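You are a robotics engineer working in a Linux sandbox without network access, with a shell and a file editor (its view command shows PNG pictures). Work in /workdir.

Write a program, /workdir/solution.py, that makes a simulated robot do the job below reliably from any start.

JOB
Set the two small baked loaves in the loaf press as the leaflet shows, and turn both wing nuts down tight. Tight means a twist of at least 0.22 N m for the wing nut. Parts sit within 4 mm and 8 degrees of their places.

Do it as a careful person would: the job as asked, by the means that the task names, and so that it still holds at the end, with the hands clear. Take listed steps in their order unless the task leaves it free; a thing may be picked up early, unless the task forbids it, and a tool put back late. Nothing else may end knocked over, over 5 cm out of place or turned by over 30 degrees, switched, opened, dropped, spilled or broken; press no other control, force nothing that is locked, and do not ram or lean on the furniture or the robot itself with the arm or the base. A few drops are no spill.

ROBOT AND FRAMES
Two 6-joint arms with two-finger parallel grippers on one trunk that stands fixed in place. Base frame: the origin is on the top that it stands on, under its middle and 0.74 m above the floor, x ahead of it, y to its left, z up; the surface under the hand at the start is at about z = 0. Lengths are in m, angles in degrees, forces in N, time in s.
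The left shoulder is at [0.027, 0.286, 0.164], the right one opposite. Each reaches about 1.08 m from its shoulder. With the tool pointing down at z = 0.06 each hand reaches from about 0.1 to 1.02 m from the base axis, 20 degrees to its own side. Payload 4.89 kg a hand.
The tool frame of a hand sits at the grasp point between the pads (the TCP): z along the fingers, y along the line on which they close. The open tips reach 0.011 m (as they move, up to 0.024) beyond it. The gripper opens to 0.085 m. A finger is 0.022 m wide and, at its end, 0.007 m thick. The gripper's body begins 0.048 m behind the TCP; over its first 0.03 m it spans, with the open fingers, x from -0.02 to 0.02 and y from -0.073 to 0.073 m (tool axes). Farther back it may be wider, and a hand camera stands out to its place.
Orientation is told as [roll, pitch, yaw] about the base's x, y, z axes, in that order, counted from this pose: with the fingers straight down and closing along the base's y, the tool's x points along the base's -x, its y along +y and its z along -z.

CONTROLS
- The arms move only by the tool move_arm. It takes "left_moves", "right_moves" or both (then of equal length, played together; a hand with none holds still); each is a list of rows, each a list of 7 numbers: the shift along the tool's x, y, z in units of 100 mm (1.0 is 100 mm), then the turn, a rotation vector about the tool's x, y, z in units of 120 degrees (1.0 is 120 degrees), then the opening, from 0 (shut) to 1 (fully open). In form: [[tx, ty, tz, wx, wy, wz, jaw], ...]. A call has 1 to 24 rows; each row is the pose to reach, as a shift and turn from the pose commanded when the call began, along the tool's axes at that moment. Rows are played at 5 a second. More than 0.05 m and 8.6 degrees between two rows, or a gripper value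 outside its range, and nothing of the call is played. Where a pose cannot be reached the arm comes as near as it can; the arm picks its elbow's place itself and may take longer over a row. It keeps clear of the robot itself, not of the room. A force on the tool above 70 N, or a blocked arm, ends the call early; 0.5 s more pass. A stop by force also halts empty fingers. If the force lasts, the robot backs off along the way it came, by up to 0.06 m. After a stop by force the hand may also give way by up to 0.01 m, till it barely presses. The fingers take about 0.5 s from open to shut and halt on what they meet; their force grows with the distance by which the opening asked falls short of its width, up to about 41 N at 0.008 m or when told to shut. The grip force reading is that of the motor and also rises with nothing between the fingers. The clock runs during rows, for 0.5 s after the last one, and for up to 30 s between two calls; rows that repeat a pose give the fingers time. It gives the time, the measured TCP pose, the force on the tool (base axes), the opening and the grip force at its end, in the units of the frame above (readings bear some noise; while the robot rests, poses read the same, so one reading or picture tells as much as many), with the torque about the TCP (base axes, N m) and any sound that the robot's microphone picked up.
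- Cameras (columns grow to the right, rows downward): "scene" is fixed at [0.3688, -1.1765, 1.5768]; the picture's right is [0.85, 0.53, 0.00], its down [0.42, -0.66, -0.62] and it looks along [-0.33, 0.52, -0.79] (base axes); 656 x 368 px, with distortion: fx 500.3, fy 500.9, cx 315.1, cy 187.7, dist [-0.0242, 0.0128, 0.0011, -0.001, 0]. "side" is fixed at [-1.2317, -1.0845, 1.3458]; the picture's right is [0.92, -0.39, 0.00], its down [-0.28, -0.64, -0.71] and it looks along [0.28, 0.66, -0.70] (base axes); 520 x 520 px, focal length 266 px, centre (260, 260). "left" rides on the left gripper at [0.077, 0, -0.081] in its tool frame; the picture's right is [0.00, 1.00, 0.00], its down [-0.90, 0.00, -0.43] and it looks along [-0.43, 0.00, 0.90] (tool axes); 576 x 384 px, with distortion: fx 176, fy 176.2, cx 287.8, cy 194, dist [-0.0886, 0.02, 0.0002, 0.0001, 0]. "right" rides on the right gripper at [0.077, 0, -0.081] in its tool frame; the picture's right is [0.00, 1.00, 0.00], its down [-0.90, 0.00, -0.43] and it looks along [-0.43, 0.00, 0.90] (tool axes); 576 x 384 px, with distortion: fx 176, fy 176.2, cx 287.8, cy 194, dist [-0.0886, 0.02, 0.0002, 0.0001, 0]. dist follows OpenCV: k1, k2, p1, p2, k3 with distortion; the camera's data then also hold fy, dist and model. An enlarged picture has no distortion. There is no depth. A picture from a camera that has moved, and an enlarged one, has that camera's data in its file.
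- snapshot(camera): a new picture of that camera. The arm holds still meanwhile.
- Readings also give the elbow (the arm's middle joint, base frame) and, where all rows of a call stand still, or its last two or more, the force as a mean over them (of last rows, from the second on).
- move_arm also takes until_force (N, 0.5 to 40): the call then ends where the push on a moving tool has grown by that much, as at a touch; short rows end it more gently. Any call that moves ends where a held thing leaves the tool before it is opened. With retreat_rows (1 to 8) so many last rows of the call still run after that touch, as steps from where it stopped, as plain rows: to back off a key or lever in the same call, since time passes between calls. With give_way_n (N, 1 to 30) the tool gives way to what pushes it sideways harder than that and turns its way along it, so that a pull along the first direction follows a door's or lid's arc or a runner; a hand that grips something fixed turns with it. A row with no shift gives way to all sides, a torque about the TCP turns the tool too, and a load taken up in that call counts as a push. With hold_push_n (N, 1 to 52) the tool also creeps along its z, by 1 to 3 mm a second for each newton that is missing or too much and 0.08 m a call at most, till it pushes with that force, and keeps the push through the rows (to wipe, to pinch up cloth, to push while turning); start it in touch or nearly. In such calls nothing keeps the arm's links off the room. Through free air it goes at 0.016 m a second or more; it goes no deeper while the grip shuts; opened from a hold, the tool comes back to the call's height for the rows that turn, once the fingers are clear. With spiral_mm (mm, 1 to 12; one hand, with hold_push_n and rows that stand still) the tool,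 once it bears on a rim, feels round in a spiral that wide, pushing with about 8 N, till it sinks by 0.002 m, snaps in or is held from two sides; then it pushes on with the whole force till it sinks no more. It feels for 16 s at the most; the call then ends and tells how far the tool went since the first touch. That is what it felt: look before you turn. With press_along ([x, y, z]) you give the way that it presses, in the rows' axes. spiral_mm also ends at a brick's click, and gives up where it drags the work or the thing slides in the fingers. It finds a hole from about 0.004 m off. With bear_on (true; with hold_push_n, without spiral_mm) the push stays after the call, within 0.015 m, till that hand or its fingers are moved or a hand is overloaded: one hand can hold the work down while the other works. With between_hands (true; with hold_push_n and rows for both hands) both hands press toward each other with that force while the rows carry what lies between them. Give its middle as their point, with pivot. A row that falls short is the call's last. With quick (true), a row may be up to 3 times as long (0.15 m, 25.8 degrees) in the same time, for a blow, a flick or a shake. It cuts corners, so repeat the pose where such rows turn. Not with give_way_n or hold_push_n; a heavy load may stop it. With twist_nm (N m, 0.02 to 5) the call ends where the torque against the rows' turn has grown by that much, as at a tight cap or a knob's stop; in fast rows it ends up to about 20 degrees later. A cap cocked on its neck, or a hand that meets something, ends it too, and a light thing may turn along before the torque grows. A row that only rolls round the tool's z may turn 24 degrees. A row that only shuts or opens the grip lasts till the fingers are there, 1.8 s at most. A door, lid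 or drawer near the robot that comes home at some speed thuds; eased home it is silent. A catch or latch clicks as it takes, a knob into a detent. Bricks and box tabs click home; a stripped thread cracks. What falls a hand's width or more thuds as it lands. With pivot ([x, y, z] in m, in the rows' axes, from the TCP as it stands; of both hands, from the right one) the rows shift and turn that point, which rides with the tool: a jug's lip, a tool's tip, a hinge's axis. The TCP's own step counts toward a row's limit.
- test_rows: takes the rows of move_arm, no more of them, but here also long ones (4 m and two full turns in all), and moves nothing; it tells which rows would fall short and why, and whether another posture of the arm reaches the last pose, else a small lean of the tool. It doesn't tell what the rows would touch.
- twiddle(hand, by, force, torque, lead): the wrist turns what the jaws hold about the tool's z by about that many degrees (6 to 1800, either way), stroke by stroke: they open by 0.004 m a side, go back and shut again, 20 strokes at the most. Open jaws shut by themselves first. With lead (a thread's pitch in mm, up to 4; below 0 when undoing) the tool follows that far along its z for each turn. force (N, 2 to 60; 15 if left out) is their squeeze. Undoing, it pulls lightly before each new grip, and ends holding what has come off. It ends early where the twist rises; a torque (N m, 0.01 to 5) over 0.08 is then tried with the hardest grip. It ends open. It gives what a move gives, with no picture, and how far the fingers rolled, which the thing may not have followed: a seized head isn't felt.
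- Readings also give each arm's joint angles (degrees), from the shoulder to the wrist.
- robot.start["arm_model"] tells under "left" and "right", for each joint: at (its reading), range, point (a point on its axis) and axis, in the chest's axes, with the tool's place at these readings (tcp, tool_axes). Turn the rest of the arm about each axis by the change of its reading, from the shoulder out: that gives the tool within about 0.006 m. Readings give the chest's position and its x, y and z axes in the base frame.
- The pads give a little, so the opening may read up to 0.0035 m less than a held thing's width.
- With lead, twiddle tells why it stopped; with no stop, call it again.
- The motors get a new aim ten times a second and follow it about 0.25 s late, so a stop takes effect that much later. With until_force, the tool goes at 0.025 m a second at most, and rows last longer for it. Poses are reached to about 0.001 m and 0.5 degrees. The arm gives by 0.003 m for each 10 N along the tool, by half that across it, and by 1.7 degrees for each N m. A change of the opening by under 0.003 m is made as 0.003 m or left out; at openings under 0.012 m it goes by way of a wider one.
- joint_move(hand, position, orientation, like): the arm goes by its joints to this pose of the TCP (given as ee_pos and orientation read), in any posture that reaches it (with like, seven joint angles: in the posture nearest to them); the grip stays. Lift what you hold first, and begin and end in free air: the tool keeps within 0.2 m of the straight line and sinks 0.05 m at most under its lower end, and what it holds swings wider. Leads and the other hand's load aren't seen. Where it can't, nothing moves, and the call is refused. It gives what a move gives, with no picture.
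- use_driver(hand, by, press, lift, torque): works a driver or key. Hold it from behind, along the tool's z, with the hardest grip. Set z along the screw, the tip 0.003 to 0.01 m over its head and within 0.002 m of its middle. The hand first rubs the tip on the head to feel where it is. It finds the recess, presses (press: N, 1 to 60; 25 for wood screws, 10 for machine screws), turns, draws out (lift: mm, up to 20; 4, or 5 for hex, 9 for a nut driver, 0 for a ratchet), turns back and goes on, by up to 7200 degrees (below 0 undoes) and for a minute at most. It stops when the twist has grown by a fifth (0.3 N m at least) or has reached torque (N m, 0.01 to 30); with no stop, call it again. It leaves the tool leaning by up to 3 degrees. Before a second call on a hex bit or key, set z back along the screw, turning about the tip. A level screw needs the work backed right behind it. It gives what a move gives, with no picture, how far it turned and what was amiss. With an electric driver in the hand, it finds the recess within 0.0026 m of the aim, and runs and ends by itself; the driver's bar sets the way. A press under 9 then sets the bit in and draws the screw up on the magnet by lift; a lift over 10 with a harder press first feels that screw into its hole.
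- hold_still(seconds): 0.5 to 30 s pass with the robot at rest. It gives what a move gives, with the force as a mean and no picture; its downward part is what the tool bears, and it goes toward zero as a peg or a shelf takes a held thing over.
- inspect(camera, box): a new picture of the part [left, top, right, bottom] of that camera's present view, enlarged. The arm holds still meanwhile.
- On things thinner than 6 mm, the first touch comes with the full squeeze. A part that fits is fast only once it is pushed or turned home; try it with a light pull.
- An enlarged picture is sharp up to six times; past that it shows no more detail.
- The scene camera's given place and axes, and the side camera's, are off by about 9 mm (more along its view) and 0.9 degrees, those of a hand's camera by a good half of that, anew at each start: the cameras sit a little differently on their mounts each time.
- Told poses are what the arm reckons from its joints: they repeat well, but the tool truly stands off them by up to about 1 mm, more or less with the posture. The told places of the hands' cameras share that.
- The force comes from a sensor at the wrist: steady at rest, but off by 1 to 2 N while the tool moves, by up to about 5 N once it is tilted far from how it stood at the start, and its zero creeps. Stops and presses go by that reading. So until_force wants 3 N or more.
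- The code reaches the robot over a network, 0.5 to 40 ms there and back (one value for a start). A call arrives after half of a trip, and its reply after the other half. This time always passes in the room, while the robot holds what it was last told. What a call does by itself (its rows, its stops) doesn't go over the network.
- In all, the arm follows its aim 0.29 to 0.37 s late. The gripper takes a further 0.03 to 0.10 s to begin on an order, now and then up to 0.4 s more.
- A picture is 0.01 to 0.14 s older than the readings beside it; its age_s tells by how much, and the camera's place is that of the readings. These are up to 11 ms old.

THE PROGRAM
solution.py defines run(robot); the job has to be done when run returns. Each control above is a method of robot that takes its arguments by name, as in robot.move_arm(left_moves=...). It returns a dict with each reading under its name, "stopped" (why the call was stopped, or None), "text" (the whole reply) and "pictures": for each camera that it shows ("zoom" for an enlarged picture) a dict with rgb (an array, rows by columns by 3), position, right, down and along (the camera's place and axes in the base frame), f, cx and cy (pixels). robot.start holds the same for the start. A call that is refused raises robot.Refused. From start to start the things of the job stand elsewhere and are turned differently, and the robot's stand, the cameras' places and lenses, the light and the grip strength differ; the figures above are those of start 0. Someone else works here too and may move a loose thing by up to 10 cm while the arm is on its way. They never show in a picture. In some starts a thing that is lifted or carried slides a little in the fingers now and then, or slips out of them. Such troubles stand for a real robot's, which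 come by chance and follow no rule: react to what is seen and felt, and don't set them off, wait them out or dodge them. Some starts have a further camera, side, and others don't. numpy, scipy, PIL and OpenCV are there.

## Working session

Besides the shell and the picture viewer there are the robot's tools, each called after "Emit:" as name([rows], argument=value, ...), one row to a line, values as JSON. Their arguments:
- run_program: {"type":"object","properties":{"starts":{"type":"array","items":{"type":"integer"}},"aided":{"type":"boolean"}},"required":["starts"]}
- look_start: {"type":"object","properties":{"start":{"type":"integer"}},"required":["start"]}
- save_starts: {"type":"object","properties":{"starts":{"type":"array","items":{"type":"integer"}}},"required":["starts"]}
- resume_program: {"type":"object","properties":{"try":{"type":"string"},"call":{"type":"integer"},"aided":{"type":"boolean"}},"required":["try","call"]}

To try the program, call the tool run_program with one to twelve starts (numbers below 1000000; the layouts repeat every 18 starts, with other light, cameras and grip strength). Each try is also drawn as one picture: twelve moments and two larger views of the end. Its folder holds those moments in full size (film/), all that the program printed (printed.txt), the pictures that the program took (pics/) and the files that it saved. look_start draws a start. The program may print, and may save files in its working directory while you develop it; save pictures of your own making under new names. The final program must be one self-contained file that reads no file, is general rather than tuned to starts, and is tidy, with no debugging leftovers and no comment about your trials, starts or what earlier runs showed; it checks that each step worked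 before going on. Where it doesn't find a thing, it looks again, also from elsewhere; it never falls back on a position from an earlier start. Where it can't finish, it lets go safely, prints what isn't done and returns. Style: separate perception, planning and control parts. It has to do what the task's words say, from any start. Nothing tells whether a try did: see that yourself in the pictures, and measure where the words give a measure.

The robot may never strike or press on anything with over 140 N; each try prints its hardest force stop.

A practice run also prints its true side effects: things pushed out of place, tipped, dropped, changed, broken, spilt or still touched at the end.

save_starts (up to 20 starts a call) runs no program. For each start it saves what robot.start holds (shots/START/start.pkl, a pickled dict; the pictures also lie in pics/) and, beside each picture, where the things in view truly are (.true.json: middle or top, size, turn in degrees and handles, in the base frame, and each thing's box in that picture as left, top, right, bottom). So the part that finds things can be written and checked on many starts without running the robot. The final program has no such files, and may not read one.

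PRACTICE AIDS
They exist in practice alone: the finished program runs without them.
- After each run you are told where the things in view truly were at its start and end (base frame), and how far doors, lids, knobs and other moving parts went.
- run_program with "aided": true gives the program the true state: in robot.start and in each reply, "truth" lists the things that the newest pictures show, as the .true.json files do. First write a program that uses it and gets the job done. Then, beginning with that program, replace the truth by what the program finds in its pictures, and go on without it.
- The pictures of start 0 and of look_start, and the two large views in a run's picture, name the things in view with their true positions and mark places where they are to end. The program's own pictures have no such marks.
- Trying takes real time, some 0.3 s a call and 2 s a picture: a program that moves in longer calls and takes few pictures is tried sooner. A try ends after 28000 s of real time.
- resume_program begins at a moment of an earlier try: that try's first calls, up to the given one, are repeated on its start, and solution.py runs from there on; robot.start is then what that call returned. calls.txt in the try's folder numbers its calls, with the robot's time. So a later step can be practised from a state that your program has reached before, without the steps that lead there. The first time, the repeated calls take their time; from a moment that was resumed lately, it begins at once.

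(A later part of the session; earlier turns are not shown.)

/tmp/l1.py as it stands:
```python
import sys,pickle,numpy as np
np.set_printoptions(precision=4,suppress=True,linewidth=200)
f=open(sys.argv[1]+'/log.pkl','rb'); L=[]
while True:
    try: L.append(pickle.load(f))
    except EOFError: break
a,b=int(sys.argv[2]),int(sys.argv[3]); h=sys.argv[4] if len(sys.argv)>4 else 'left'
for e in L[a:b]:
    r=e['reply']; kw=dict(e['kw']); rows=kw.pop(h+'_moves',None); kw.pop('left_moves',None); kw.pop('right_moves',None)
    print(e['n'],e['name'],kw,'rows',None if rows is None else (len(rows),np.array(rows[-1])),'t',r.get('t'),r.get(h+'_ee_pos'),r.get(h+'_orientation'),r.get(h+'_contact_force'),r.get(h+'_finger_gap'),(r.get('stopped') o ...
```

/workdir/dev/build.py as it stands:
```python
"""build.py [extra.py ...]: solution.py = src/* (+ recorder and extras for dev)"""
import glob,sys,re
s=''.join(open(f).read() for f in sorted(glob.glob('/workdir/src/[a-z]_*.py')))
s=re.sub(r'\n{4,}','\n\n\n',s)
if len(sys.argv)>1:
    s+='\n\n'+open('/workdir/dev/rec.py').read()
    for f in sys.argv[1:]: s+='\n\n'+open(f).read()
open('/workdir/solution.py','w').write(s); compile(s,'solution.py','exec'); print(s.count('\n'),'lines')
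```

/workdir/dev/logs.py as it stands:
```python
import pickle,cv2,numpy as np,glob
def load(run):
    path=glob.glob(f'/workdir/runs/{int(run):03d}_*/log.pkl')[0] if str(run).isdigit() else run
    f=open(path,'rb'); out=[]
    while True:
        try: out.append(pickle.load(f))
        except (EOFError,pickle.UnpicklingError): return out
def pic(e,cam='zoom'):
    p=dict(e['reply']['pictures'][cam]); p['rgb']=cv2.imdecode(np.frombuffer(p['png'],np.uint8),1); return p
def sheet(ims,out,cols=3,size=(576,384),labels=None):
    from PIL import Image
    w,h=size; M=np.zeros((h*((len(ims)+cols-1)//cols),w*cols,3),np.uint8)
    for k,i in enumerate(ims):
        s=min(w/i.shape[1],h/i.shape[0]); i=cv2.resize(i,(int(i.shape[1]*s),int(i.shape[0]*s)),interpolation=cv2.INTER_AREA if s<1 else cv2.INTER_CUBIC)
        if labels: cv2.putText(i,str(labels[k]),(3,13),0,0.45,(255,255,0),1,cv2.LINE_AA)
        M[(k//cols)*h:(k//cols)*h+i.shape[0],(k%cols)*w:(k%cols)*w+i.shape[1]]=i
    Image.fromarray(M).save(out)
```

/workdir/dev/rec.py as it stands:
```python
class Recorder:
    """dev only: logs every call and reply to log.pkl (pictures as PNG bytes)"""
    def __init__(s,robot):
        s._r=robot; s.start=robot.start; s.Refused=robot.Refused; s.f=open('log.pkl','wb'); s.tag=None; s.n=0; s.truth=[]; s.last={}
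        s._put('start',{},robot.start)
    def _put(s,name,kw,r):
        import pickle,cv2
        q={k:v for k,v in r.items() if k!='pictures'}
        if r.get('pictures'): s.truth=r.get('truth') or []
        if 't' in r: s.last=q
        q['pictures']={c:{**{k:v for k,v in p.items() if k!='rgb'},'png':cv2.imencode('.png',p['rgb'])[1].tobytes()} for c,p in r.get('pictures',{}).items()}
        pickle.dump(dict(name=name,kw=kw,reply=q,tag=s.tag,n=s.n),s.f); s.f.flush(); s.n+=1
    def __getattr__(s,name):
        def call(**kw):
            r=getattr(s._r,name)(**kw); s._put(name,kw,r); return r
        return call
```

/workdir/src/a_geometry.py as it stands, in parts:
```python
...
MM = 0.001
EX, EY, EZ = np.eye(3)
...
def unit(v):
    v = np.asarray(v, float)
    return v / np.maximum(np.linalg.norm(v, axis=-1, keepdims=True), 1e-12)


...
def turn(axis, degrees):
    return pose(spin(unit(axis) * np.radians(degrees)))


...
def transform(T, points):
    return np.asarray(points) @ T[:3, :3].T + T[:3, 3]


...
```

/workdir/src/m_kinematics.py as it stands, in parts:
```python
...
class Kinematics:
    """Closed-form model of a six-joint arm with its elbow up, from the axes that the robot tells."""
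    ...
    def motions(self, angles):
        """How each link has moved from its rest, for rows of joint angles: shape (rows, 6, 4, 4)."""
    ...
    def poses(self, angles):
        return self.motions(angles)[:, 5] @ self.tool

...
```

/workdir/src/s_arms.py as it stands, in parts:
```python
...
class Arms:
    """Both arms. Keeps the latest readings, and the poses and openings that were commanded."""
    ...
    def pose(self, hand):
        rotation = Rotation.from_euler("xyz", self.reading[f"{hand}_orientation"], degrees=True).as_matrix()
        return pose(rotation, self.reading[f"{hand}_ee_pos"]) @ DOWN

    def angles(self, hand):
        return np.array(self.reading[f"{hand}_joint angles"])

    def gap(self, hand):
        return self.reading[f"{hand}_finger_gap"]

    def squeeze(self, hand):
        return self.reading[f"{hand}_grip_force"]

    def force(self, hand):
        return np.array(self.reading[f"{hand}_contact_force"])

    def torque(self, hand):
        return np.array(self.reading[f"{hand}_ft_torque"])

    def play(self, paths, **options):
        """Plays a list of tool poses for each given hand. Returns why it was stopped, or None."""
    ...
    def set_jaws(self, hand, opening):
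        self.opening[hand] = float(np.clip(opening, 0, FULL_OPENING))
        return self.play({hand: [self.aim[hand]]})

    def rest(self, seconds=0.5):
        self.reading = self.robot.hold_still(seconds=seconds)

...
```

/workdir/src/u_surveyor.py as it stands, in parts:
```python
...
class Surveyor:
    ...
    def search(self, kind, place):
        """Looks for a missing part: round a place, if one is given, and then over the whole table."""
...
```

View /tmp/s.png

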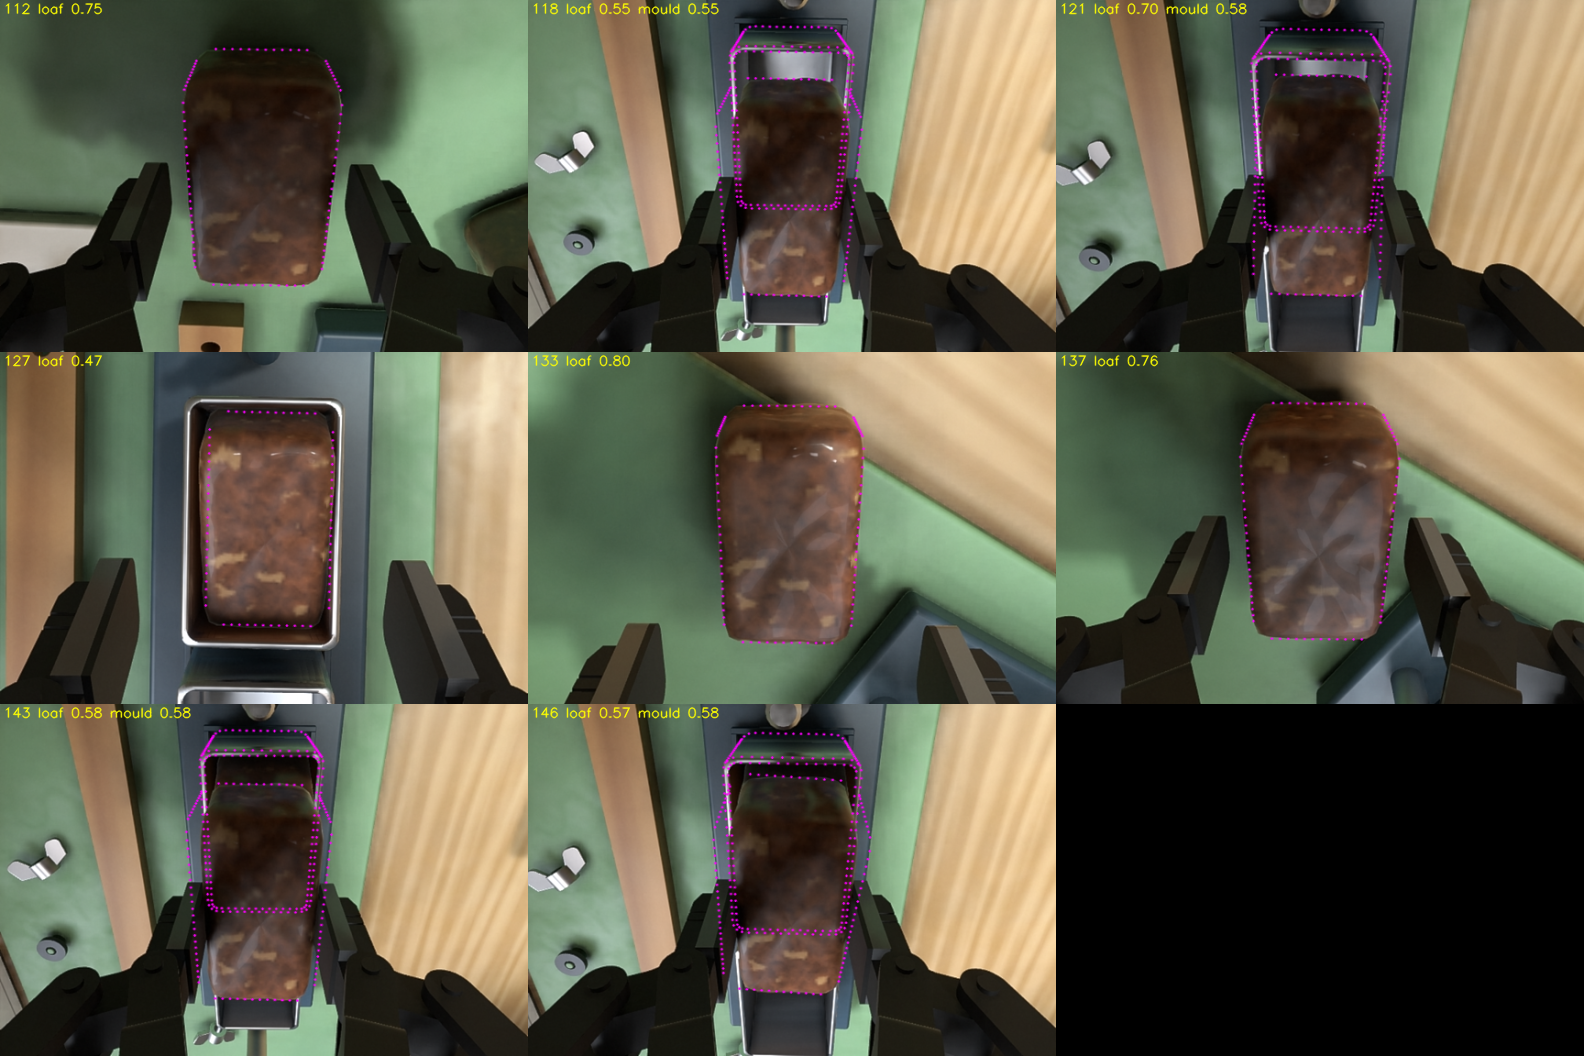

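```bash
cd /workdir; cat > /tmp/c.py <<'E'
exec(open('/workdir/dev/fl.py').read())
B,OK=pickle.load(open('/tmp/bound.pkl','rb'))
st=pickle.load(open('shots/3/start.pkl','rb')); K=Kinematics(st['arm_model']['left'],pose(np.array(st['chest axes']).T,st['chest position']))
foot,sh,el,hi,kn,fl=K.points; inw=unit(kn-hi); up=el+inw*((sh-el)@inw); w=K.wrist; d=unit(w-kn); ua=unit(up-sh); fa=unit(hi-el); T=K.tool
tp=lambda *p:transform(T,np.array(p)*MM)
segs={'post':(-1,foot*[1,1,0],foot-EZ*.1),'shl':(0,foot-EZ*.1,foot+EZ*.02),'shx':(1,sh-inw*.1,sh+inw*.02),'upper':(1,sh,sh+ua*.4),'elx':(2,el+inw*.02,el+inw*.14),'fore':(2,el+fa*.01,el+fa*.39),
 'w1':(3,hi-inw*.02,hi+inw*.12),'w2':(4,kn-d*.01,kn+d*.11),'w2b':(4,w+EZ*.02,w-EZ*.06),'w3':(5,w-EZ*.06,w-EZ*.1),'grip':(5,tp(0,0,-140),tp(0,0,-80)),'cam':(5,tp(77,0,-90),tp(77,0,-100)),
 'tipL':(5,tp(0,46,-20),tp(0,46,8)),'tipR':(5,tp(0,-46,-20),tp(0,-46,8)),'knL':(5,tp(0,62,-80),tp(0,62,-45)),'knR':(5,tp(0,-62,-80),tp(0,-62,-45)),'mast':(-1,0*EZ,1.2*EZ)}
def pts(Q,s):
    l,a,b=segs[s]; P=np.linspace(a,b,int(np.linalg.norm(a-b)/.01)+2)
    if l<0: return np.tile(P,(len(Q),1,1))
    M=K.motions(Q)[:,l]; return np.einsum('nij,mj->nmi',M[:,:3,:3],P)+M[:,None,:3,3]
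def dist(Q,a,b): return np.linalg.norm(pts(Q,a)[:,:,None]-pts(Q,b)[:,None],axis=-1).min((1,2))
left=np.ones(len(B),bool); D={}
for a,b in itertools.combinations(segs,2):
    if abs(segs[a][0]-segs[b][0])>1: 
        o=dist(OK,a,b); D[a,b]=(np.sort(o)[1],dist(B,a,b))
for _ in range(14):
    k=max(D,key=lambda k:((D[k][1]<D[k][0]+.005)&left).sum()); m,x=D[k]; hit=(x<m+.005)&left
    print(k,round(m,4),hit.sum(),np.percentile(x[hit],[5,50,95])*1e3); left&=~hit
print(left.sum()); print(B[left][:20])
E
python3 /tmp/c.py
```

```text
('post', 'shx') 0.1069 1489 [106.9 106.9 107. ]Traceback (most recent call last):
  File "/tmp/c.py", line 20, in <module>
    print(k,round(m,4),hit.sum(),np.percentile(x[hit],[5,50,95])*1e3); left&=~hit
                                 ~~~~~~~~~~~~~^^^^^^^^^^^^^^^^^^
    return _quantile_unchecked(
        a, q, axis, out, overwrite_input, method, keepdims, weights)
    return _ureduce(a,
                    func=_quantile_ureduce_func,
    ...<5 lines>...
                    overwrite_input=overwrite_input,
                    method=method)
    r = func(a, **kwargs)
    result = _quantile(arr,
                       quantiles=q,
    ...<2 lines>...
                       out=out,
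                       weights=wgt)
    slices_having_nans = np.isnan(arr[-1, ...])
                                  ~~~^^^^^^^^^
IndexError: index -1 is out of bounds for axis 0 with size 0
```

```bash
cd /workdir; sed -i "s/if abs(segs\[a\]\[0\]-segs\[b\]\[0\])>1: /if abs(segs[a][0]-segs[b][0])>1 and np.ptp(dist(OK,a,b))>0.04: /; s/np.percentile(x\[hit\],\[5,50,95\])/np.percentile(np.r_[x[hit],m],[5,50,95])/; s/print(B\[left\]\[:20\])/print(B[left][:8])/; s/range(14)/range(11)/" /tmp/c.py; python3 /tmp/c.py
```

```text
('shx', 'mast') 0.2662 168 [266.2 267.2 270.9]
('upper', 'knR') 0.1034 99 [101.3 105.4 107.8]
('upper', 'knL') 0.1022 91 [ 99.8 104.4 107. ]
('upper', 'tipL') 0.0886 71 [84.9 90.  93.3]
('upper', 'cam') 0.099 66 [ 94.7  99.8 103.6]
('shx', 'tipR') 0.0819 48 [75.5 83.2 86.5]
('shl', 'w2') 0.1856 47 [185.8 188.2 189.9]
('shl', 'tipR') 0.0904 42 [81.5 90.8 95.4]
('elx', 'mast') 0.0503 28 [44.  50.5 54.6]
('shx', 'tipL') 0.0764 24 [74.6 77.7 80.6]
('fore', 'knL') 0.0836 20 [78.1 83.6 87.1]
785
[[  78.     8.3  132.3  185.9  133.3   41.4]
 [ -53.9  -43.9  132.2   65.4  100.7  -31.3]
 [ -86.9  -53.7  133.9   71.1   80.3 -113.5]
 [  -6.7   -8.3  130.6   57.8  101.3   22.8]
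 [  55.1    8.   146.1   96.3  136.3    5.3]
 [ -11.3   -9.4  148.7   87.2   59.6  159.2]
 [  -8.5  -46.8  137.2   75.2   86.5   26.6]
 [ -49.6  -24.2  136.5   77.5   84.3  -85.2]]
```

```bash
cd /workdir; cat > /tmp/b.py <<'E'
exec(open('/workdir/dev/fl.py').read())
B=[];OK=[];SH=[]
for s in (6,0,1,3):
    am,out=pickle.load(open(f'runs/012_start{s}/probe.pkl','rb'))
    for Q,P,text,r in out:
        m=re.search(r"\(row (\d+): the arm would meet the robot's body; short by ([\d.]+) m and ([\d.]+) deg",text)
        if m:
            k=int(m[1])-1
            if k>0: B.append(Q[k]); OK.append(Q[k-1]); SH.append(float(m[2]))
        elif 'every' in text: OK.append(Q[-1])
B=np.array(B);OK=np.array(OK); print(len(B),len(OK)); pickle.dump((B,OK),open('/tmp/bound.pkl','wb'))
E
python3 /tmp/b.py; sed -i 's/m+.005/m/g; s/range(11)/range(16)/' /tmp/c.py; cat >> /tmp/c.py <<'E'
print(K.poses(B[left])[:8,:3,3]*1e3)
E
python3 /tmp/c.py
```

```text
1489 6005
('shx', 'tipR') 0.0775 165 [59.1 71.4 76.8]
('upper', 'tipL') 0.0857 154 [63.9 78.5 85.2]
('upper', 'knL') 0.0993 98 [82.5 92.5 98.8]
('upper', 'cam') 0.0979 97 [77.5 90.  97.5]
('upper', 'knR') 0.0974 74 [81.  91.9 97. ]
('shx', 'mast') 0.2662 1 [266.2 266.2 266.2]
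('shx', 'mast') 0.2662 0 [266.2 266.2 266.2]
('shx', 'mast') 0.2662 0 [266.2 266.2 266.2]
('shx', 'mast') 0.2662 0 [266.2 266.2 266.2]
('shx', 'mast') 0.2662 0 [266.2 266.2 266.2]
('shx', 'mast') 0.2662 0 [266.2 266.2 266.2]
('shx', 'mast') 0.2662 0 [266.2 266.2 266.2]
('shx', 'mast') 0.2662 0 [266.2 266.2 266.2]
('shx', 'mast') 0.2662 0 [266.2 266.2 266.2]
('shx', 'mast') 0.2662 0 [266.2 266.2 266.2]
('shx', 'mast') 0.2662 0 [266.2 266.2 266.2]
900
[[  79.2    8.7  132.6  187.2  134.    42. ]
 [ -90.4  -55.2  134.5   69.9   79.9 -118.1]
 [   7.8  -28.1  142.3   78.   111.6 -141.9]
 [  -7.    -7.7  131.3   55.2  102.    24.4]
 [  57.     8.8  147.    96.2  137.8    5.6]
 [ -11.6   -9.1  149.8   86.7   58.4  165.5]
 [ -77.7  -47.4  149.7   90.5   70.6  115.5]
 [  48.4   -8.9  140.5   67.   125.8   16.2]]
[[187.6 -69.1 229.6]
 [235.7 517.  228.1]
 [158.  361.4 137.5]
 [155.6 347.2 188.3]
 [172.  330.7  58.1]
 [183.6 179.2  78.4]
 [295.3 492.8 124.5]
 [127.1 355.7 149. ]]
```

```bash
cd /workdir; cat > /tmp/d.py <<'E'
exec(open('/tmp/c.py').read().split('left=np.ones')[0])
names=[k for k in segs]
pairs=[(a,b) for a,b in itertools.combinations(segs,2) if abs(segs[a][0]-segs[b][0])>1 and np.ptp(dist(OK,a,b))>0.04]
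DO=np.array([dist(OK,*p) for p in pairs]).T; DB=np.array([dist(B,*p) for p in pairs]).T
th=np.zeros(len(pairs))
# coordinate ascent on accuracy
for it in range(3):
  for k in np.random.default_rng(it).permutation(len(pairs)):
    th[k]=0; fo=~(DO<th).any(1); fb=~(DB<th).any(1)
    c=np.arange(0.03,0.25,0.001); gain=np.array([2*(DB[fb,k]<t).sum()-(DO[fo,k]<t).sum() for t in c])
    if gain.max()>6: th[k]=c[gain.argmax()]
for k in np.flatnonzero(th): print(pairs[k],round(th[k],3),(DB[:,k]<th[k]).sum(),(DO[:,k]<th[k]).sum())
fo=(DO<th).any(1); fb=(DB<th).any(1); print('missed',(~fb).sum(),'false',fo.sum())
print(np.c_[B[~fb],K.poses(B[~fb])[:,:3,3]*1e3][:14])
E
python3 /tmp/d.py
```

```text
('post', 'w3') 0.234 52 17
('shl', 'w1') 0.135 76 2
('shl', 'tipL') 0.093 100 20
('shl', 'tipR') 0.091 83 7
('shx', 'grip') 0.16 638 242
('shx', 'tipR') 0.089 324 51
('upper', 'w1') 0.137 70 2
('upper', 'cam') 0.105 153 46
('upper', 'tipL') 0.094 273 34
('upper', 'knL') 0.103 166 18
('upper', 'knR') 0.105 208 16
('upper', 'mast') 0.123 217 218
('w1', 'grip') 0.113 43 45
('w2b', 'mast') 0.041 44 27
missed 169 false 643
[[ -19.5  -40.6  137.2   74.7   69.   158.4  247.8  252.6  194.5]
 [  77.3   26.7  126.8  163.   144.5  150.9  228.7  -41.6   70.8]
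 [  64.6   10.9  144.1   97.2  125.7  134.   123.6  302.8   37. ]
 [  81.    12.3  151.3  181.2  143.2 -124.7  172.5   93.5   95.2]
 [ -23.1  -24.   136.9   85.1  101.7  169.3  245.8  406.8  143.5]
 [ -40.9  -54.1  154.9  108.3  101.5  -92.8  245.2  467.2  118.1]
 [ -27.9  -21.2  130.9   75.6   85.   155.3  276.3  358.9  172.6]
 [ -31.9  -57.3  139.8   82.5   90.  -107.4  242.1  375.4  202.8]
 [  39.2   -4.1  125.3   59.8  108.7 -134.9  141.4  280.7  187.4]
 [  59.2   -1.2  138.    92.6  134.9 -102.6  200.1  257.   110.8]
 [ -82.2  -13.1  142.3   92.2   83.3  115.   239.9  539.1   78.2]
 [ -81.3  -20.5  144.1   90.1   71.3   93.   289.3  521.4   99.1]
 [  51.2    7.3  134.9  108.   141.2 -128.3  285.2  226.8   94.4]
 [ -52.8  -41.8  143.4   86.    70.1  137.7  314.4  397.2  156. ]]
```

```bash
cd /workdir; cat > /tmp/d.py <<'E'
exec(open('/tmp/c.py').read().split('left=np.ones')[0])
G=np.array(list(itertools.product(range(-120,121,20),range(-80,81,20),range(-260,21,20))))*MM
def segd(Q,s):
    l,a,b=segs[s]; P=K.poses(Q); X=np.einsum('nij,mj->nmi',P[:,:3,:3],G)+P[:,None,:3,3]
    if l>=0:
        M=K.motions(Q)[:,l]; X=np.einsum('nji,nmj->nmi',M[:,:3,:3],X-M[:,None,:3,3])
    t=np.clip((X-a)@(b-a)/((b-a)@(b-a)),0,1); return np.linalg.norm(X-a-t[...,None]*(b-a),axis=-1).astype(np.float32)
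C={}
for s in ('post','shl','shx','upper','fore','w1','mast'):
    o=np.partition(segd(OK,s),2,axis=0)[2]; C[s]=(o,segd(B,s)<o)
pairs=[(a,b) for a,b in itertools.combinations(segs,2) if abs(segs[a][0]-segs[b][0])>1 and max(segs[a][0],segs[b][0])<5 and np.ptp(dist(OK,a,b))>0.04]
left=np.ones(len(B),bool)
for p in pairs:
    o=np.sort(dist(OK,*p))[2]; h=dist(B,*p)<o
    if h.sum()>10: print(p,round(o,3),h.sum())
for _ in range(14):
    s=max(C,key=lambda s:C[s][1][left].sum(0).max()); k=C[s][1][left].sum(0).argmax(); print(s,G[k]*1e3,round(C[s][0][k]*1e3),C[s][1][left,k].sum()); left&=~C[s][1][:,k]
print(left.sum())
E
python3 /tmp/d.py
```

```text
('shl', 'fore') 0.135 77
('shl', 'w1') 0.135 78
('shl', 'w2') 0.186 71
('shx', 'w1') 0.148 70
('shx', 'w2') 0.14 49
('upper', 'w1') 0.137 70
('upper', 'w2') 0.128 63
('upper', 'mast') 0.065 12
('elx', 'mast') 0.044 18
upper [  0.  40. -20.] 105 234
upper [  0. -60. -20.] 95 198
upper [  80.    0. -100.] 102 100
shl [  0. -60.  20.] 73 52
shl [-20.  40.  20.] 82 44
upper [  0.  60. -60.] 105 42
upper [20. 60. 20.] 68 42
shx [  0. -40.  20.] 70 33
upper [  0. -60. -60.] 104 27
w1 [   0.  -40. -120.] 82 22
mast [   0.  -20. -220.] 30 19
shx [ -20.   80. -240.] 159 18
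upper [  0. -60.  20.] 68 17
w1 [  0.  60. -20.] 118 17
624
```

```bash
cd /workdir; cat > /tmp/d.py <<'E'
exec(open('/tmp/c.py').read().split('left=np.ones')[0])
R=dict(post=.07,shl=.06,shx=.06,upper=.05,elx=.055,fore=.038,w1=.04,w2=.04,w2b=.04,w3=.04,grip=.038,cam=.02,tipL=.008,tipR=.008,knL=.012,knR=.012)
pairs=[(a,b) for a,b in itertools.combinations(R,2) if abs(segs[a][0]-segs[b][0])>1 and np.ptp(dist(OK,a,b))>0.04]
DO=np.array([dist(OK,*p)-R[p[0]]-R[p[1]] for p in pairs]).T*1e3; DB=np.array([dist(B,*p)-R[p[0]]-R[p[1]] for p in pairs]).T*1e3
e=np.arange(-10,100,5); print(e)
import collections
for k,c in collections.Counter(DB.argmin(1)).most_common(14):
    print(pairs[k],c); print('  bad',np.histogram(DB[DB.argmin(1)==k,k],e)[0]); print('  ok ',np.histogram(DO[DO.argmin(1)==k,k],e)[0])
for q in ([-8.7,-44.4,149.6,91.9,99.4,147.1],[17,-25.3,159.1,144.7,101.1,45.8]):
    d=np.array([dist(np.array([q]),*p)[0]-R[p[0]]-R[p[1]] for p in pairs]); print([(pairs[k],round(d[k]*1e3)) for k in d.argsort()[:4]])
E
python3 /tmp/d.py
```

```text
[-10  -5   0   5  10  15  20  25  30  35  40  45  50  55  60  65  70  75  80  85  90  95]
('shx', 'tipL') 340
  bad [21 29 42 57 50 49 28 12  8  7  6  5  8  6  5  0  0  0  0  0  0]
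  ok  [ 0  0  1  2 16 26 50 64 91 53 47 40 32 26 25  1  0  0  0  0  0]
('shx', 'tipR') 301
  bad [14 30 43 53 47 39 23  8 13  6  3  5  4  3  5  0  0  0  0  0  0]
  ok  [ 0  0  0  2 17 29 36 78 82 62 43 32 30 21 21  3  0  0  0  0  0]
('shx', 'cam') 164
  bad [ 3 28 26 28 30 19  5  1  3  3  5  2  2  1  2  2  0  0  0  0  0]
  ok  [ 0  0  0  3 10 32 38 41 49 30 17 17 14 21 15  4  0  0  0  0  0]
('shx', 'knL') 131
  bad [ 0  4  7 13 24 28 17 17  6  4  4  2  2  3  0  0  0  0  0  0  0]
  ok  [ 0  0  0  0  0  3 11 25 30 22 29 27 20 11 10  2  0  0  0  0  0]
('w1', 'grip') 123
  bad [ 0  0  0  0  0  0  0  0  2  5  7 25 11 14 23 36  0  0  0  0  0]
  ok  [   0    0    0    0    0    0    0    4   10   33   42  108  116  321 1404 1631    0    0    0    0    0]
('shx', 'knR') 113
  bad [ 0  4  6 13 17 23 24 11  8  1  2  4  0  0  0  0  0  0  0  0  0]
  ok  [ 0  0  0  0  2  4 10 13 27 37 31 20 10 16  9  0  0  0  0  0  0]
('shl', 'w1') 61
  bad [ 0  0  0  0  0  0 13 23 23  1  0  0  0  0  1  0  0  0  0  0  0]
  ok  [ 0  0  0  0  0  0  0  0  0 20 27 33 42 33  9  1  0  0  0  0  0]
('shl', 'tipR') 44
  bad [ 1  3  5 11  5 10  2  0  1  1  1  2  0  1  0  0  0  0  0  0  0]
  ok  [ 0  0  0  0  1  1  9 10 10  6  5  6  2  3  0  0  0  0  0  0  0]
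('shl', 'tipL') 32
  bad [0 0 8 3 5 8 3 0 0 1 1 1 0 1 1 0 0 0 0 0 0]
  ok  [ 0  0  0  0  1  6 10  9  9  4  7  1  3  1  1  0  0  0  0  0  0]
('w1', 'knL') 26
  bad [ 0  0  0  0  3  3 10  4  4  2  0  0  0  0  0  0  0  0  0  0  0]
  ok  [ 0  0  0  0  0  0  6 11 11  3  1  0  0  0  0  0  0  0  0  0  0]
('w1', 'knR') 23
  bad [ 0  0  0  0  0  3 10  7  2  1  0  0  0  0  0  0  0  0  0  0  0]
  ok  [0 0 0 0 0 0 2 5 5 7 1 0 0 0 0 0 0 0 0 0 0]
('post', 'tipR') 16
  bad [1 4 0 4 4 1 0 1 0 0 0 0 0 0 0 0 0 0 0 0 0]
  ok  [0 0 0 0 2 1 2 1 5 7 2 4 4 2 1 0 0 0 0 0 0]
('w1', 'cam') 16
  bad [0 2 0 1 0 0 0 1 4 1 3 2 0 0 0 0 0 0 0 0 0]
  ok  [ 9  9  7  7  2  9  9 18 11 21 16 27 26  7  0  0  0  0  0  0  0]
('post', 'tipL') 15
  bad [0 2 1 3 3 2 1 1 1 1 0 0 0 0 0 0 0 0 0 0 0]
  ok  [0 0 0 0 1 2 2 3 2 7 6 5 1 2 0 0 0 0 0 0 0]
[(('shx', 'knL'), 27), (('upper', 'knL'), 38), (('shx', 'tipL'), 40), (('shx', 'grip'), 45)]
[(('shl', 'w1'), 37), (('shl', 'fore'), 39), (('upper', 'w2'), 40), (('shx', 'w2'), 44)]
```

```bash
cd /workdir; python3 /tmp/l1.py runs/011_start0 459 474 | cut -c1-420; python3 - <<'E'
import sys; sys.path.insert(0,'/workdir/dev')
from logs import *
L=load('/workdir/runs/011_start0/log.pkl')
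print(L[467]['reply']['stopped']); print(L[467]['reply']['text'][:700])
for e in L[466:497]: print(e['n'],e['reply'].get('left_ft_torque'),e['reply'].get('left_joint angles',[0])[-1],e['reply'].get('left_grip_force'),end=' | ')
print([k for k in L[470]['reply']])
E
sed -n '464,470p' runs/011_start0/calls.txt | cut -c1-120
```

```text
459 move_arm {} rows (1, array([0.    , 0.    , 0.    , 0.    , 0.    , 0.    , 0.6353])) t 703.4 [0.2496, 0.141, 0.1574] [0.1, 0.1, -120.4] [0.7, -1.1, -0.3] 0.0537 
460 move_arm {} rows (9, array([ 0.    ,  0.    ,  0.    ,  0.    ,  0.    , -1.5   ,  0.6353])) t 705.8 [0.2495, 0.1402, 0.1576] [0.1, -0.1, 59.8] [0.5, -0.4, 0.3] 0.0537 
461 move_arm {} rows (1, array([0., 0., 0., 0., 0., 0., 0.])) t 707.5 [0.2491, 0.1404, 0.1578] [0.2, 0.0, 59.8] [2.2, -1.0, 0.5] 0.0421 
462 move_arm {'twist_nm': 0.12} rows (15, array([ 0.    , -0.    ,  0.0063,  0.    ,  0.    ,  0.75  ,  0.    ])) t 711.1 [0.2486, 0.1413, 0.1574] [0.2, 0.1, -30.1] [-0.7, 2.4, 1.1] 0.0421 
463 move_arm {'twist_nm': 0.12} rows (15, array([ 0.  ,  0.  ,  0.  , -0.  ,  0.  ,  0.75,  0.  ])) t 714.7 [0.2496, 0.1414, 0.1573] [0.2, 0.3, -120.3] [1.2, 4.0, 1.1] 0.0421 
464 move_arm {} rows (1, array([0.    , 0.    , 0.    , 0.    , 0.    , 0.    , 0.6353])) t 716.2 [0.2496, 0.1414, 0.1573] [0.2, 0.3, -120.3] [0.4, -1.2, 0.7] 0.0537 
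465 move_arm {} rows (9, array([ 0.    ,  0.    ,  0.    ,  0.    ,  0.    , -1.5   ,  0.6353])) t 718.6 [0.2496, 0.1404, 0.1568] [0.1, 0.0, 60.0] [1.3, -0.9, 0.2] 0.0537 
466 move_arm {} rows (1, array([0., 0., 0., 0., 0., 0., 0.])) t 720.3 [0.2489, 0.1404, 0.1575] [0.2, 0.0, 59.8] [0.6, -0.5, -0.2] 0.0421 
467 move_arm {'twist_nm': 0.12} rows (15, array([0.    , 0.    , 0.0062, 0.    , 0.    , 0.75  , 0.    ])) t 724.7 [0.2488, 0.1412, 0.1575] [0.2, -0.1, -30.1] [1.4, -0.7, -0.1] 0.0421 stopped in row 15 (left hand): the torque grew by the amount asked; the commanded pose is now the measured one
468 move_arm {} rows (1, array([ 0.    ,  0.    ,  0.    , -0.    , -0.    ,  0.0125,  0.    ])) t 725.5 [0.2488, 0.1412, 0.1575] [0.2, -0.1, -31.4] [1.0, -1.6, 0.1] 0.0421 
469 hold_still {'seconds': 0.5} rows None t 726.5 [0.2488, 0.1412, 0.1575] [0.2, -0.1, -31.5] [1.2, -1.4, 0.3] 0.0421 
470 move_arm {} rows (1, array([ 0.    ,  0.    ,  0.    ,  0.    , -0.    ,  0.0125,  0.    ])) t 727.4 [0.2489, 0.1412, 0.1575] [0.2, -0.1, -32.8] [1.1, -0.6, 0.1] 0.0421 
471 hold_still {'seconds': 0.5} rows None t 728.4 [0.2489, 0.1412, 0.1575] [0.2, -0.1, -32.9] [1.1, -1.0, 0.2] 0.0421 
472 move_arm {} rows (1, array([ 0.    ,  0.    ,  0.    , -0.    ,  0.    ,  0.0125,  0.    ])) t 729.2 [0.2489, 0.1412, 0.1575] [0.2, -0.1, -34.2] [0.7, -0.3, 1.2] 0.0421 
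473 hold_still {'seconds': 0.5} rows None t 730.2 [0.2489, 0.1412, 0.1575] [0.2, -0.1, -34.3] [0.9, 0.0, 1.3] 0.0421 
stopped in row 15 (left hand): the torque grew by the amount asked; the commanded pose is now the measured one
t: 724.7
left_ee_pos: [0.2488, 0.1412, 0.1575]
left_orientation: [0.2, -0.1, -30.1]
left_contact_force: [1.4, -0.7, -0.1]
left_ft_torque: [0.13, 0.19, -0.03]
left_finger_gap: 0.0421
left_grip_force: 40.8
left_joint angles: [32.6, -20.3, 0.0, 134.9, 114.7, 90.2, 2.5]
left_elbow: [-0.0679, 0.4941, 0.5628]
right_ee_pos: [0.3798, -0.4999, 0.3302]
right_orientation: [0.1, 0.1, 90.2]
right_contact_force: [0.6, 0.1, 0.4]
right_ft_torque: [-0.01, 0.11, 0.0]
right_finger_gap: 0.0516
right_grip_force: 0.1
right_joint angles: [-37.9, -26.5, 0.0, 112.4, 85.9, 90.1, -128.1]
right_elbow: [-0.0853, -0.2982, 0.5441]
left joints allow a turn about the tool's z of: [170.0, -170.0]
chest position: [-0.0002, -0
466 [0.09, 0.06, -0.03] 92.3 40.7 | 467 [0.13, 0.19, -0.03] 2.5 40.8 | 468 [0.24, 0.11, 0.08] 1.2 40.6 | 469 [0.21, 0.13, 0.04] 1.1 40.9 | 470 [0.09, 0.13, 0.08] -0.2 40.2 | 471 [0.15, 0.12, 0.05] -0.3 40.7 | 472 [0.05, 0.1, 0.1] -1.6 40.3 | 473 [0.05, 0.11, 0.04] -1.7 40.7 | 474 [0.21, 0.11, 0.13] -3.2 41.1 | 475 [0.2, 0.12, 0.03] -3.4 40.9 | 476 [0.11, 0.08, 0.13] -4.6 40.7 | 477 [0.19, 0.22, 0.07] -4.7 40.4 | 478 [0.18, 0.07, 0.19] -6.0 40.9 | 479 [0.21, 0.17, 0.1] -6.2 40.3 | 480 [0.1, 0.05, 0.2] -7.5 40.4 | 481 [0.2, 0.22, 0.12] -7.8 40.9 | 482 [0.12, 0.04, 0.17] -8.9 40.6 | 483 [0.2, 0.08, 0.08] -9.1 40.8 | 484 [0.09, 0.04, 0.26] -10.5 40.7 | 485 [0.21, 0.12, 0.09] -10.7 40.6 | 486 [0.07, 0.04, 0.23] -11.8 41.1 | 487 [0.09, 0.2, 0.24] -12.1 40.5 | 488 [0.13, 0.01, 0.22] -13.6 41.0 | 489 [0.24, 0.03, 0.04] -13.9 40.7 | 490 [0.2, -0.02, 0.14] -15.0 40.8 |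 491 [0.06, 0.16, 0.23] -15.1 40.1 | 492 [0.13, 0.07, 0.33] -16.5 40.4 | 493 [-0.02, 0.12, 0.2] -16.8 40.6 | 494 [-0.07, 0.3, 0.39] -17.8 40.5 | 495 [0.27, -0.02, 0.16] -18.2 41.2 | 496 None 0 None | ['stopped', 'text', 't', 'left_ee_pos', 'left_orientation', 'left_contact_force', 'left_ft_torque', 'left_finger_gap', 'left_grip_force', 'left_joint angles', 'left_elbow', 'right_ee_pos', 'right_orientation', 'right_contact_force', 'right_ft_torque', 'right_finger_gap', 'right_grip_force', 'right_joint angles', 'right_elbow', "left joints allow a turn about the tool's z of", 'chest position', 'chest axes', 'truth', 'pictures']
464 716.2 s move_arm
465 718.6 s move_arm
466 720.3 s move_arm
467 724.7 s move_arm
468 725.5 s move_arm
469 726.5 s hold_still
470 727.4 s move_arm
```

```bash
cd /workdir; cat > dev/e9.py <<'E'
def run(robot):
    np.set_printoptions(precision=2,suppress=True,linewidth=200)
    arms=Arms(robot); hand='left'; arms.opening[hand]=0; a0=arms.angles(hand)[6]
    for k in range(26):
        arms.play({hand:[arms.aim[hand]@turn(EZ,a) for a in (2,4,6)]}); t=[arms.torque(hand)[2]]; snd=[v for kk,v in arms.reading.items() if 'sound' in kk or 'hear' in kk]
        for i in range(5): arms.rest(); t.append(arms.torque(hand)[2])
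        print(round(a0-arms.angles(hand)[6],1),np.array(t),round(np.mean(t),2),round(arms.gap(hand)*1e3,1),round(arms.pose(hand)[2,3]*1e3,1),snd)
E
python3 dev/build.py dev/e9.py
```

```text
2049 lines
```

Emit:
resume_program(try="011_start0", call=467, aided=true)

```text
start 0: the program ran to its end; ended at 891 s after 156 calls; force stops 0; side effects: pr nut0 is still touched; picture: runs/013_start0/film.png
truly, at the start (base frame, m): press base middle [0.202, 0.012, 0.078], turned -99.0 degrees; press bar middle [0.397, 0.045, 0.019], turned -90.0 degrees; press mould middle [0.463, 0.392, 0.038], turned -85.0 degrees; small baked loaf middle [0.38, -0.195, 0.032], turned -87.0 degrees; pressing plate middle [0.461, -0.141, 0.027], turned -105.0 degrees; wooden spacer middle [0.215, 0.211, 0.027], turned 89.0 degrees; black washer middle [0.47, 0.185, 0.022], turned -90.0 degrees; press mould middle [0.401, 0.278, 0.039], turned 160.0 degrees; small baked loaf middle [0.272, -0.256, 0.032], turned 41.0 degrees; pressing plate middle [0.441, -0.301, 0.025], turned -53.0 degrees; wooden spacer middle [0.237, 0.354, 0.027], turned 123.0 degrees; black washer middle [0.47, 0.13, 0.022], turned -90.0 degrees; wing nut middle [0.47, 0.065, 0.023], turned -90.0 degrees; wing nut middle [0.439, 0.044, 0.02], turned -88.0 degrees; loaf press leaflet middle [0.626, 0.037, 0.133], turned -90.0 degrees; green board middle [0.365, 0.045, 0.013], turned -90.0 degrees
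truly, at the end (base frame, m): press base middle [0.249, 0.017, 0.08], turned -90.0 degrees; press bar middle [0.25, 0.017, 0.119], turned 90.0 degrees; press mould middle [0.25, -0.036, 0.057], turned 90.0 degrees; small baked loaf middle [0.248, 0.069, 0.054], turned -85.0 degrees; pressing plate middle [0.25, -0.036, 0.088], turned -90.0 degrees; wooden spacer middle [0.25, 0.067, 0.097], turned 67.0 degrees; black washer middle [0.25, 0.142, 0.128], turned -111.0 degrees; press mould middle [0.249, 0.068, 0.057], turned 90.0 degrees; small baked loaf middle [0.252, -0.034, 0.054], turned 90.0 degrees; pressing plate middle [0.25, 0.068, 0.088], turned 91.0 degrees; wooden spacer middle [0.251, -0.035, 0.097], turned 141.0 degrees; black washer middle [0.25, -0.108, 0.128], turned -136.0 degrees; wing nut middle [0.249, 0.142, 0.141], turned -157.0 degrees; wing nut middle [0.25, -0.108, 0.148], turned -138.0 degrees; green board middle [0.365, 0.045, 0.013], turned -90.0 degrees; loaf press leaflet middle [0.626, 0.037, 0.133], turned -90.0 degrees
5.7 [0.08 0.05 0.02 0.03 0.03 0.01] 0.04 42.1 157.3 []
11.7 [0.2  0.08 0.09 0.03 0.04 0.04] 0.08 42.1 157.2 []
17.9 [ 0.25  0.23  0.18  0.1   0.2  -0.05] 0.15 42.1 157.2 []
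24.0 [ 0.44 -0.03  0.26 -0.02  0.24  0.16] 0.18 42.1 156.9 []
29.8 [ 0.37  0.19  0.04  0.26  0.15 -0.08] 0.16 42.1 156.6 []
35.8 [ 0.16  0.26  0.09  0.14 -0.03  0.12] 0.12 42.4 156.7 []
41.7 [ 0.22  0.13  0.   -0.07 -0.07 -0.04] 0.03 42.1 157.1 []
48.2 [ 0.01 -0.19 -0.24 -0.09 -0.07 -0.21] -0.13 41.3 157.4 []
54.4 [-0.23 -0.27 -0.3  -0.38 -0.21 -0.27] -0.28 38.9 158.0 []
60.0 [-0.39 -0.03 -0.06 -0.06 -0.05 -0.05] -0.11 15.9 157.7 []
65.9 [0.09 0.04 0.03 0.03 0.01 0.01] 0.04 15.7 157.7 []
71.8 [0.09 0.04 0.03 0.02 0.03 0.03] 0.04 15.7 157.7 []
77.9 [0.16 0.07 0.06 0.04 0.03 0.03] 0.06 15.7 157.7 []
84.1 [0.24 0.09 0.09 0.1  0.08 0.09] 0.11 15.9 157.5 []
89.5 [0.29 0.18 0.08 0.09 0.09 0.14] 0.14 15.9 157.5 []
95.7 [0.29 0.16 0.14 0.12 0.09 0.17] 0.16 16.5 157.5 []
101.6 [0.25 0.12 0.13 0.14 0.13 0.1 ] 0.14 16.7 157.5 []
107.7 [0.15 0.12 0.11 0.03 0.08 0.02] 0.08 16.7 157.4 []
113.8 [ 0.14  0.03  0.05 -0.01  0.02 -0.05] 0.03 16.7 157.4 []
120.2 [ 0.04 -0.07 -0.02 -0.09 -0.05 -0.1 ] -0.05 16.7 157.3 []
126.2 [-0.01 -0.06 -0.08 -0.06 -0.12 -0.12] -0.08 16.5 157.3 []
132.0 [ 0.02 -0.02 -0.13 -0.05 -0.05 -0.03] -0.04 15.9 157.3 []
137.7 [0.33 0.31 0.09 0.19 0.15 0.11] 0.2 15.9 157.3 []
143.5 [0.49 0.24 0.13 0.24 0.31 0.3 ] 0.29 15.9 157.3 []
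149.7 [0.52 0.22 0.19 0.18 0.17 0.13] 0.23 15.9 157.2 []
155.4 [0.64 0.61 0.34 0.28 0.53 0.45] 0.48 15.9 157.2 []
```

```bash
cd /workdir; cat > dev/e9.py <<'E'
def run(robot):
    np.set_printoptions(precision=2,suppress=True,linewidth=200)
    arms=Arms(robot); hand='left'; arms.set_jaws(hand,0.056); T=arms.aim[hand]
    T=pose(T[:3,:3],[0.2497,0.1412,T[2,3]+0.006]); arms.play({hand:[T@turn(EZ,-a) for a in range(8,91,8)]+[T@turn(EZ,-90)]}); arms.set_jaws(hand,0.021); a0=arms.angles(hand)[6]
    for k in range(30):
        arms.play({hand:[arms.aim[hand]@turn(EZ,a) for a in (2,4,6)]}); t=[arms.torque(hand)[2]]; snd=[(kk,v) for kk,v in arms.reading.items() if 'sound' in kk or 'hear' in kk or 'micro' in kk]
        for i in range(3): arms.rest(); t.append(arms.torque(hand)[2])
        print(round(a0-arms.angles(hand)[6],1),np.array(t),arms.force(hand),round(arms.gap(hand)*1e3,1),arms.squeeze(hand),snd or '',end='\n')
        if k%4==3:
            r=robot.inspect(camera=hand,box=[200,150,380,300]); print([(t['name'][-4:],t['yaw']) for t in r['truth'] if ('nut' in t['name'] and t['centre'][1]>0.1) or 'base' in t['name']])
E
python3 dev/build.py dev/e9.py
```

```text
2052 lines
```

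Emit:
resume_program(try="011_start0", call=467, aided=true)

```text
start 0: the program ran to its end; ended at 866 s after 130 calls; force stops 0; side effects: pr nut0 is still touched; pr base is still touched; picture: runs/014_start0/film.png
truly, at the start (base frame, m): press base middle [0.202, 0.012, 0.078], turned -99.0 degrees; press bar middle [0.397, 0.045, 0.019], turned -90.0 degrees; press mould middle [0.463, 0.392, 0.038], turned -85.0 degrees; small baked loaf middle [0.38, -0.195, 0.032], turned -87.0 degrees; pressing plate middle [0.461, -0.141, 0.027], turned -105.0 degrees; wooden spacer middle [0.215, 0.211, 0.027], turned 89.0 degrees; black washer middle [0.47, 0.185, 0.022], turned -90.0 degrees; press mould middle [0.401, 0.278, 0.039], turned 160.0 degrees; small baked loaf middle [0.272, -0.256, 0.032], turned 41.0 degrees; pressing plate middle [0.441, -0.301, 0.025], turned -53.0 degrees; wooden spacer middle [0.237, 0.354, 0.027], turned 123.0 degrees; black washer middle [0.47, 0.13, 0.022], turned -90.0 degrees; wing nut middle [0.47, 0.065, 0.023], turned -90.0 degrees; wing nut middle [0.439, 0.044, 0.02], turned -88.0 degrees; loaf press leaflet middle [0.626, 0.037, 0.133], turned -90.0 degrees; green board middle [0.365, 0.045, 0.013], turned -90.0 degrees
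truly, at the end (base frame, m): press base middle [0.171, 0.043, 0.076], turned -134.0 degrees; press bar middle [0.169, 0.043, 0.115], turned 46.0 degrees; press mould middle [0.136, 0.006, 0.05], turned 46.0 degrees; small baked loaf middle [0.207, 0.082, 0.052], turned -129.0 degrees; pressing plate middle [0.132, 0.006, 0.082], turned -135.0 degrees; wooden spacer middle [0.204, 0.079, 0.095], turned 23.0 degrees; black washer middle [0.255, 0.133, 0.13], turned -156.0 degrees; press mould middle [0.208, 0.08, 0.055], turned 46.0 degrees; small baked loaf middle [0.138, 0.006, 0.047], turned 45.0 degrees; pressing plate middle [0.205, 0.08, 0.087], turned 47.0 degrees; wooden spacer middle [0.131, 0.006, 0.09], turned 96.0 degrees; wing nut middle [0.254, 0.133, 0.143], turned 124.0 degrees; wing nut middle [0.08, -0.047, 0.138], turned 178.0 degrees; green board middle [0.365, 0.045, 0.013], turned -90.0 degrees; loaf press leaflet middle [0.626, 0.037, 0.133], turned -90.0 degrees; red napkin middle [0.356, 0.535, 0.021], its own corners [[0.315, 0.556, 0.001], [0.341, 0.435, 0.003], [0.331, 0.595, 0.03], [0.366, 0.623, 0.001]], 20% lying open
5.9 [-0.02 -0.02 -0.02 -0.02] [ 0.4 -0.7 -0.3] 20.8 0.1 
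12.2 [-0.02 -0.01 -0.01 -0.02] [ 0.7 -1.2  0.6] 20.8 0.1 
18.2 [-0.02 -0.02 -0.02 -0.02] [ 0.7 -1.2  0.2] 20.8 0.1 
24.1 [-0.02 -0.02 -0.02 -0.02] [ 0.7 -0.5 -0.1] 20.8 0.0 
[('base', -90.0), (' nut', -120.0)]
29.9 [-0.01 -0.01 -0.01 -0.01] [ 0.7 -0.9 -0.4] 20.8 0.1 
35.9 [-0.02 -0.03 -0.02 -0.02] [ 1.1 -0.2  0.5] 20.8 0.1 
41.9 [0.1  0.07 0.06 0.05] [ 1.3 -1.5  0.5] 21.6 2.4 
48.1 [0.16 0.11 0.09 0.08] [ 1.2 -0.5  0.4] 21.9 3.7 
[('base', -90.0), (' nut', -130.0)]
53.7 [0.22 0.17 0.14 0.11] [ 0.9 -1.1  0.8] 22.4 4.3 
59.7 [0.35 0.27 0.25 0.24] [ 0.9 -0.8  0.7] 20.0 10.2 
65.6 [0.49 0.38 0.3  0.29] [ 1.4 -0.6  0.3] 20.5 11.4 
71.8 [ 0.49  0.48 -0.02 -0.02] [ 0.8 -0.8  0.4] 21.9 0.1 
[('base', -90.0), (' nut', -159.0)]
77.5 [0.38 0.09 0.09 0.1 ] [ 1.1 -1.2 -0.8] 21.9 2.6 
82.7 [0.76 0.7  0.67 0.62] [ 1.  -1.5  0.8] 22.7 20.1 
88.6 [0.9  0.77 0.63 0.6 ] [ 1.3 -2.2 -0.2] 22.7 18.8 
94.7 [1.09 0.91 0.71 0.65] [ 1.3 -2.2  1.3] 23.2 21.3 
[('base', -90.0), (' nut', -174.0)]
100.6 [1.   0.86 0.72 0.68] [ 2.5 -3.8  0.1] 24.0 20.1 
106.6 [1.02 0.87 0.8  0.78] [ 5.5 -3.5 -0.2] 24.8 21.2 
112.3 [0.98 0.85 0.79 0.76] [ 3.4 -4.5  0. ] 25.1 21.5 
118.4 [0.93 0.81 0.75 0.8 ] [ 3.3 -7.3  2.4] 25.1 21.1 
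[('base', -100.0), (' nut', 165.0)]
124.2 [0.87 0.79 0.75 0.72] [ 2.5 -6.9  1.5] 25.1 19.8 
130.3 [1.   0.93 0.83 0.74] [ 2.1 -7.1  2.4] 24.8 19.4 
136.8 [0.58 0.57 0.56 0.55] [-0.5 -6.9  3.8] 23.2 16.8 
143.4 [0.08 0.06 0.06 0.06] [ 0.6 -0.4  0.5] 21.9 2.4 
[('base', -127.0), (' nut', 134.0)]
147.8 [0.83 0.77 0.78 0.7 ] [ 0.2 -2.3  1. ] 23.5 22.0 
153.9 [1.09 0.96 0.88 0.78] [-0.5 -6.   0.6] 23.2 20.8 
160.5 [0.54 0.52 0.5  0.48] [0.6 1.3 0.2] 25.7 21.2 
166.5 [0.56 0.53 0.52 0.52] [ 3.8  3.  -0.1] 26.5 22.6 
[('base', -134.0), (' nut', 124.0)]
172.6 [0.58 0.54 0.54 0.5 ] [5.7 5.8 0.1] 27.3 26.2 
178.6 [0.46 0.45 0.46 0.44] [ 8.   3.3 -0.1] 28.1 25.4
```

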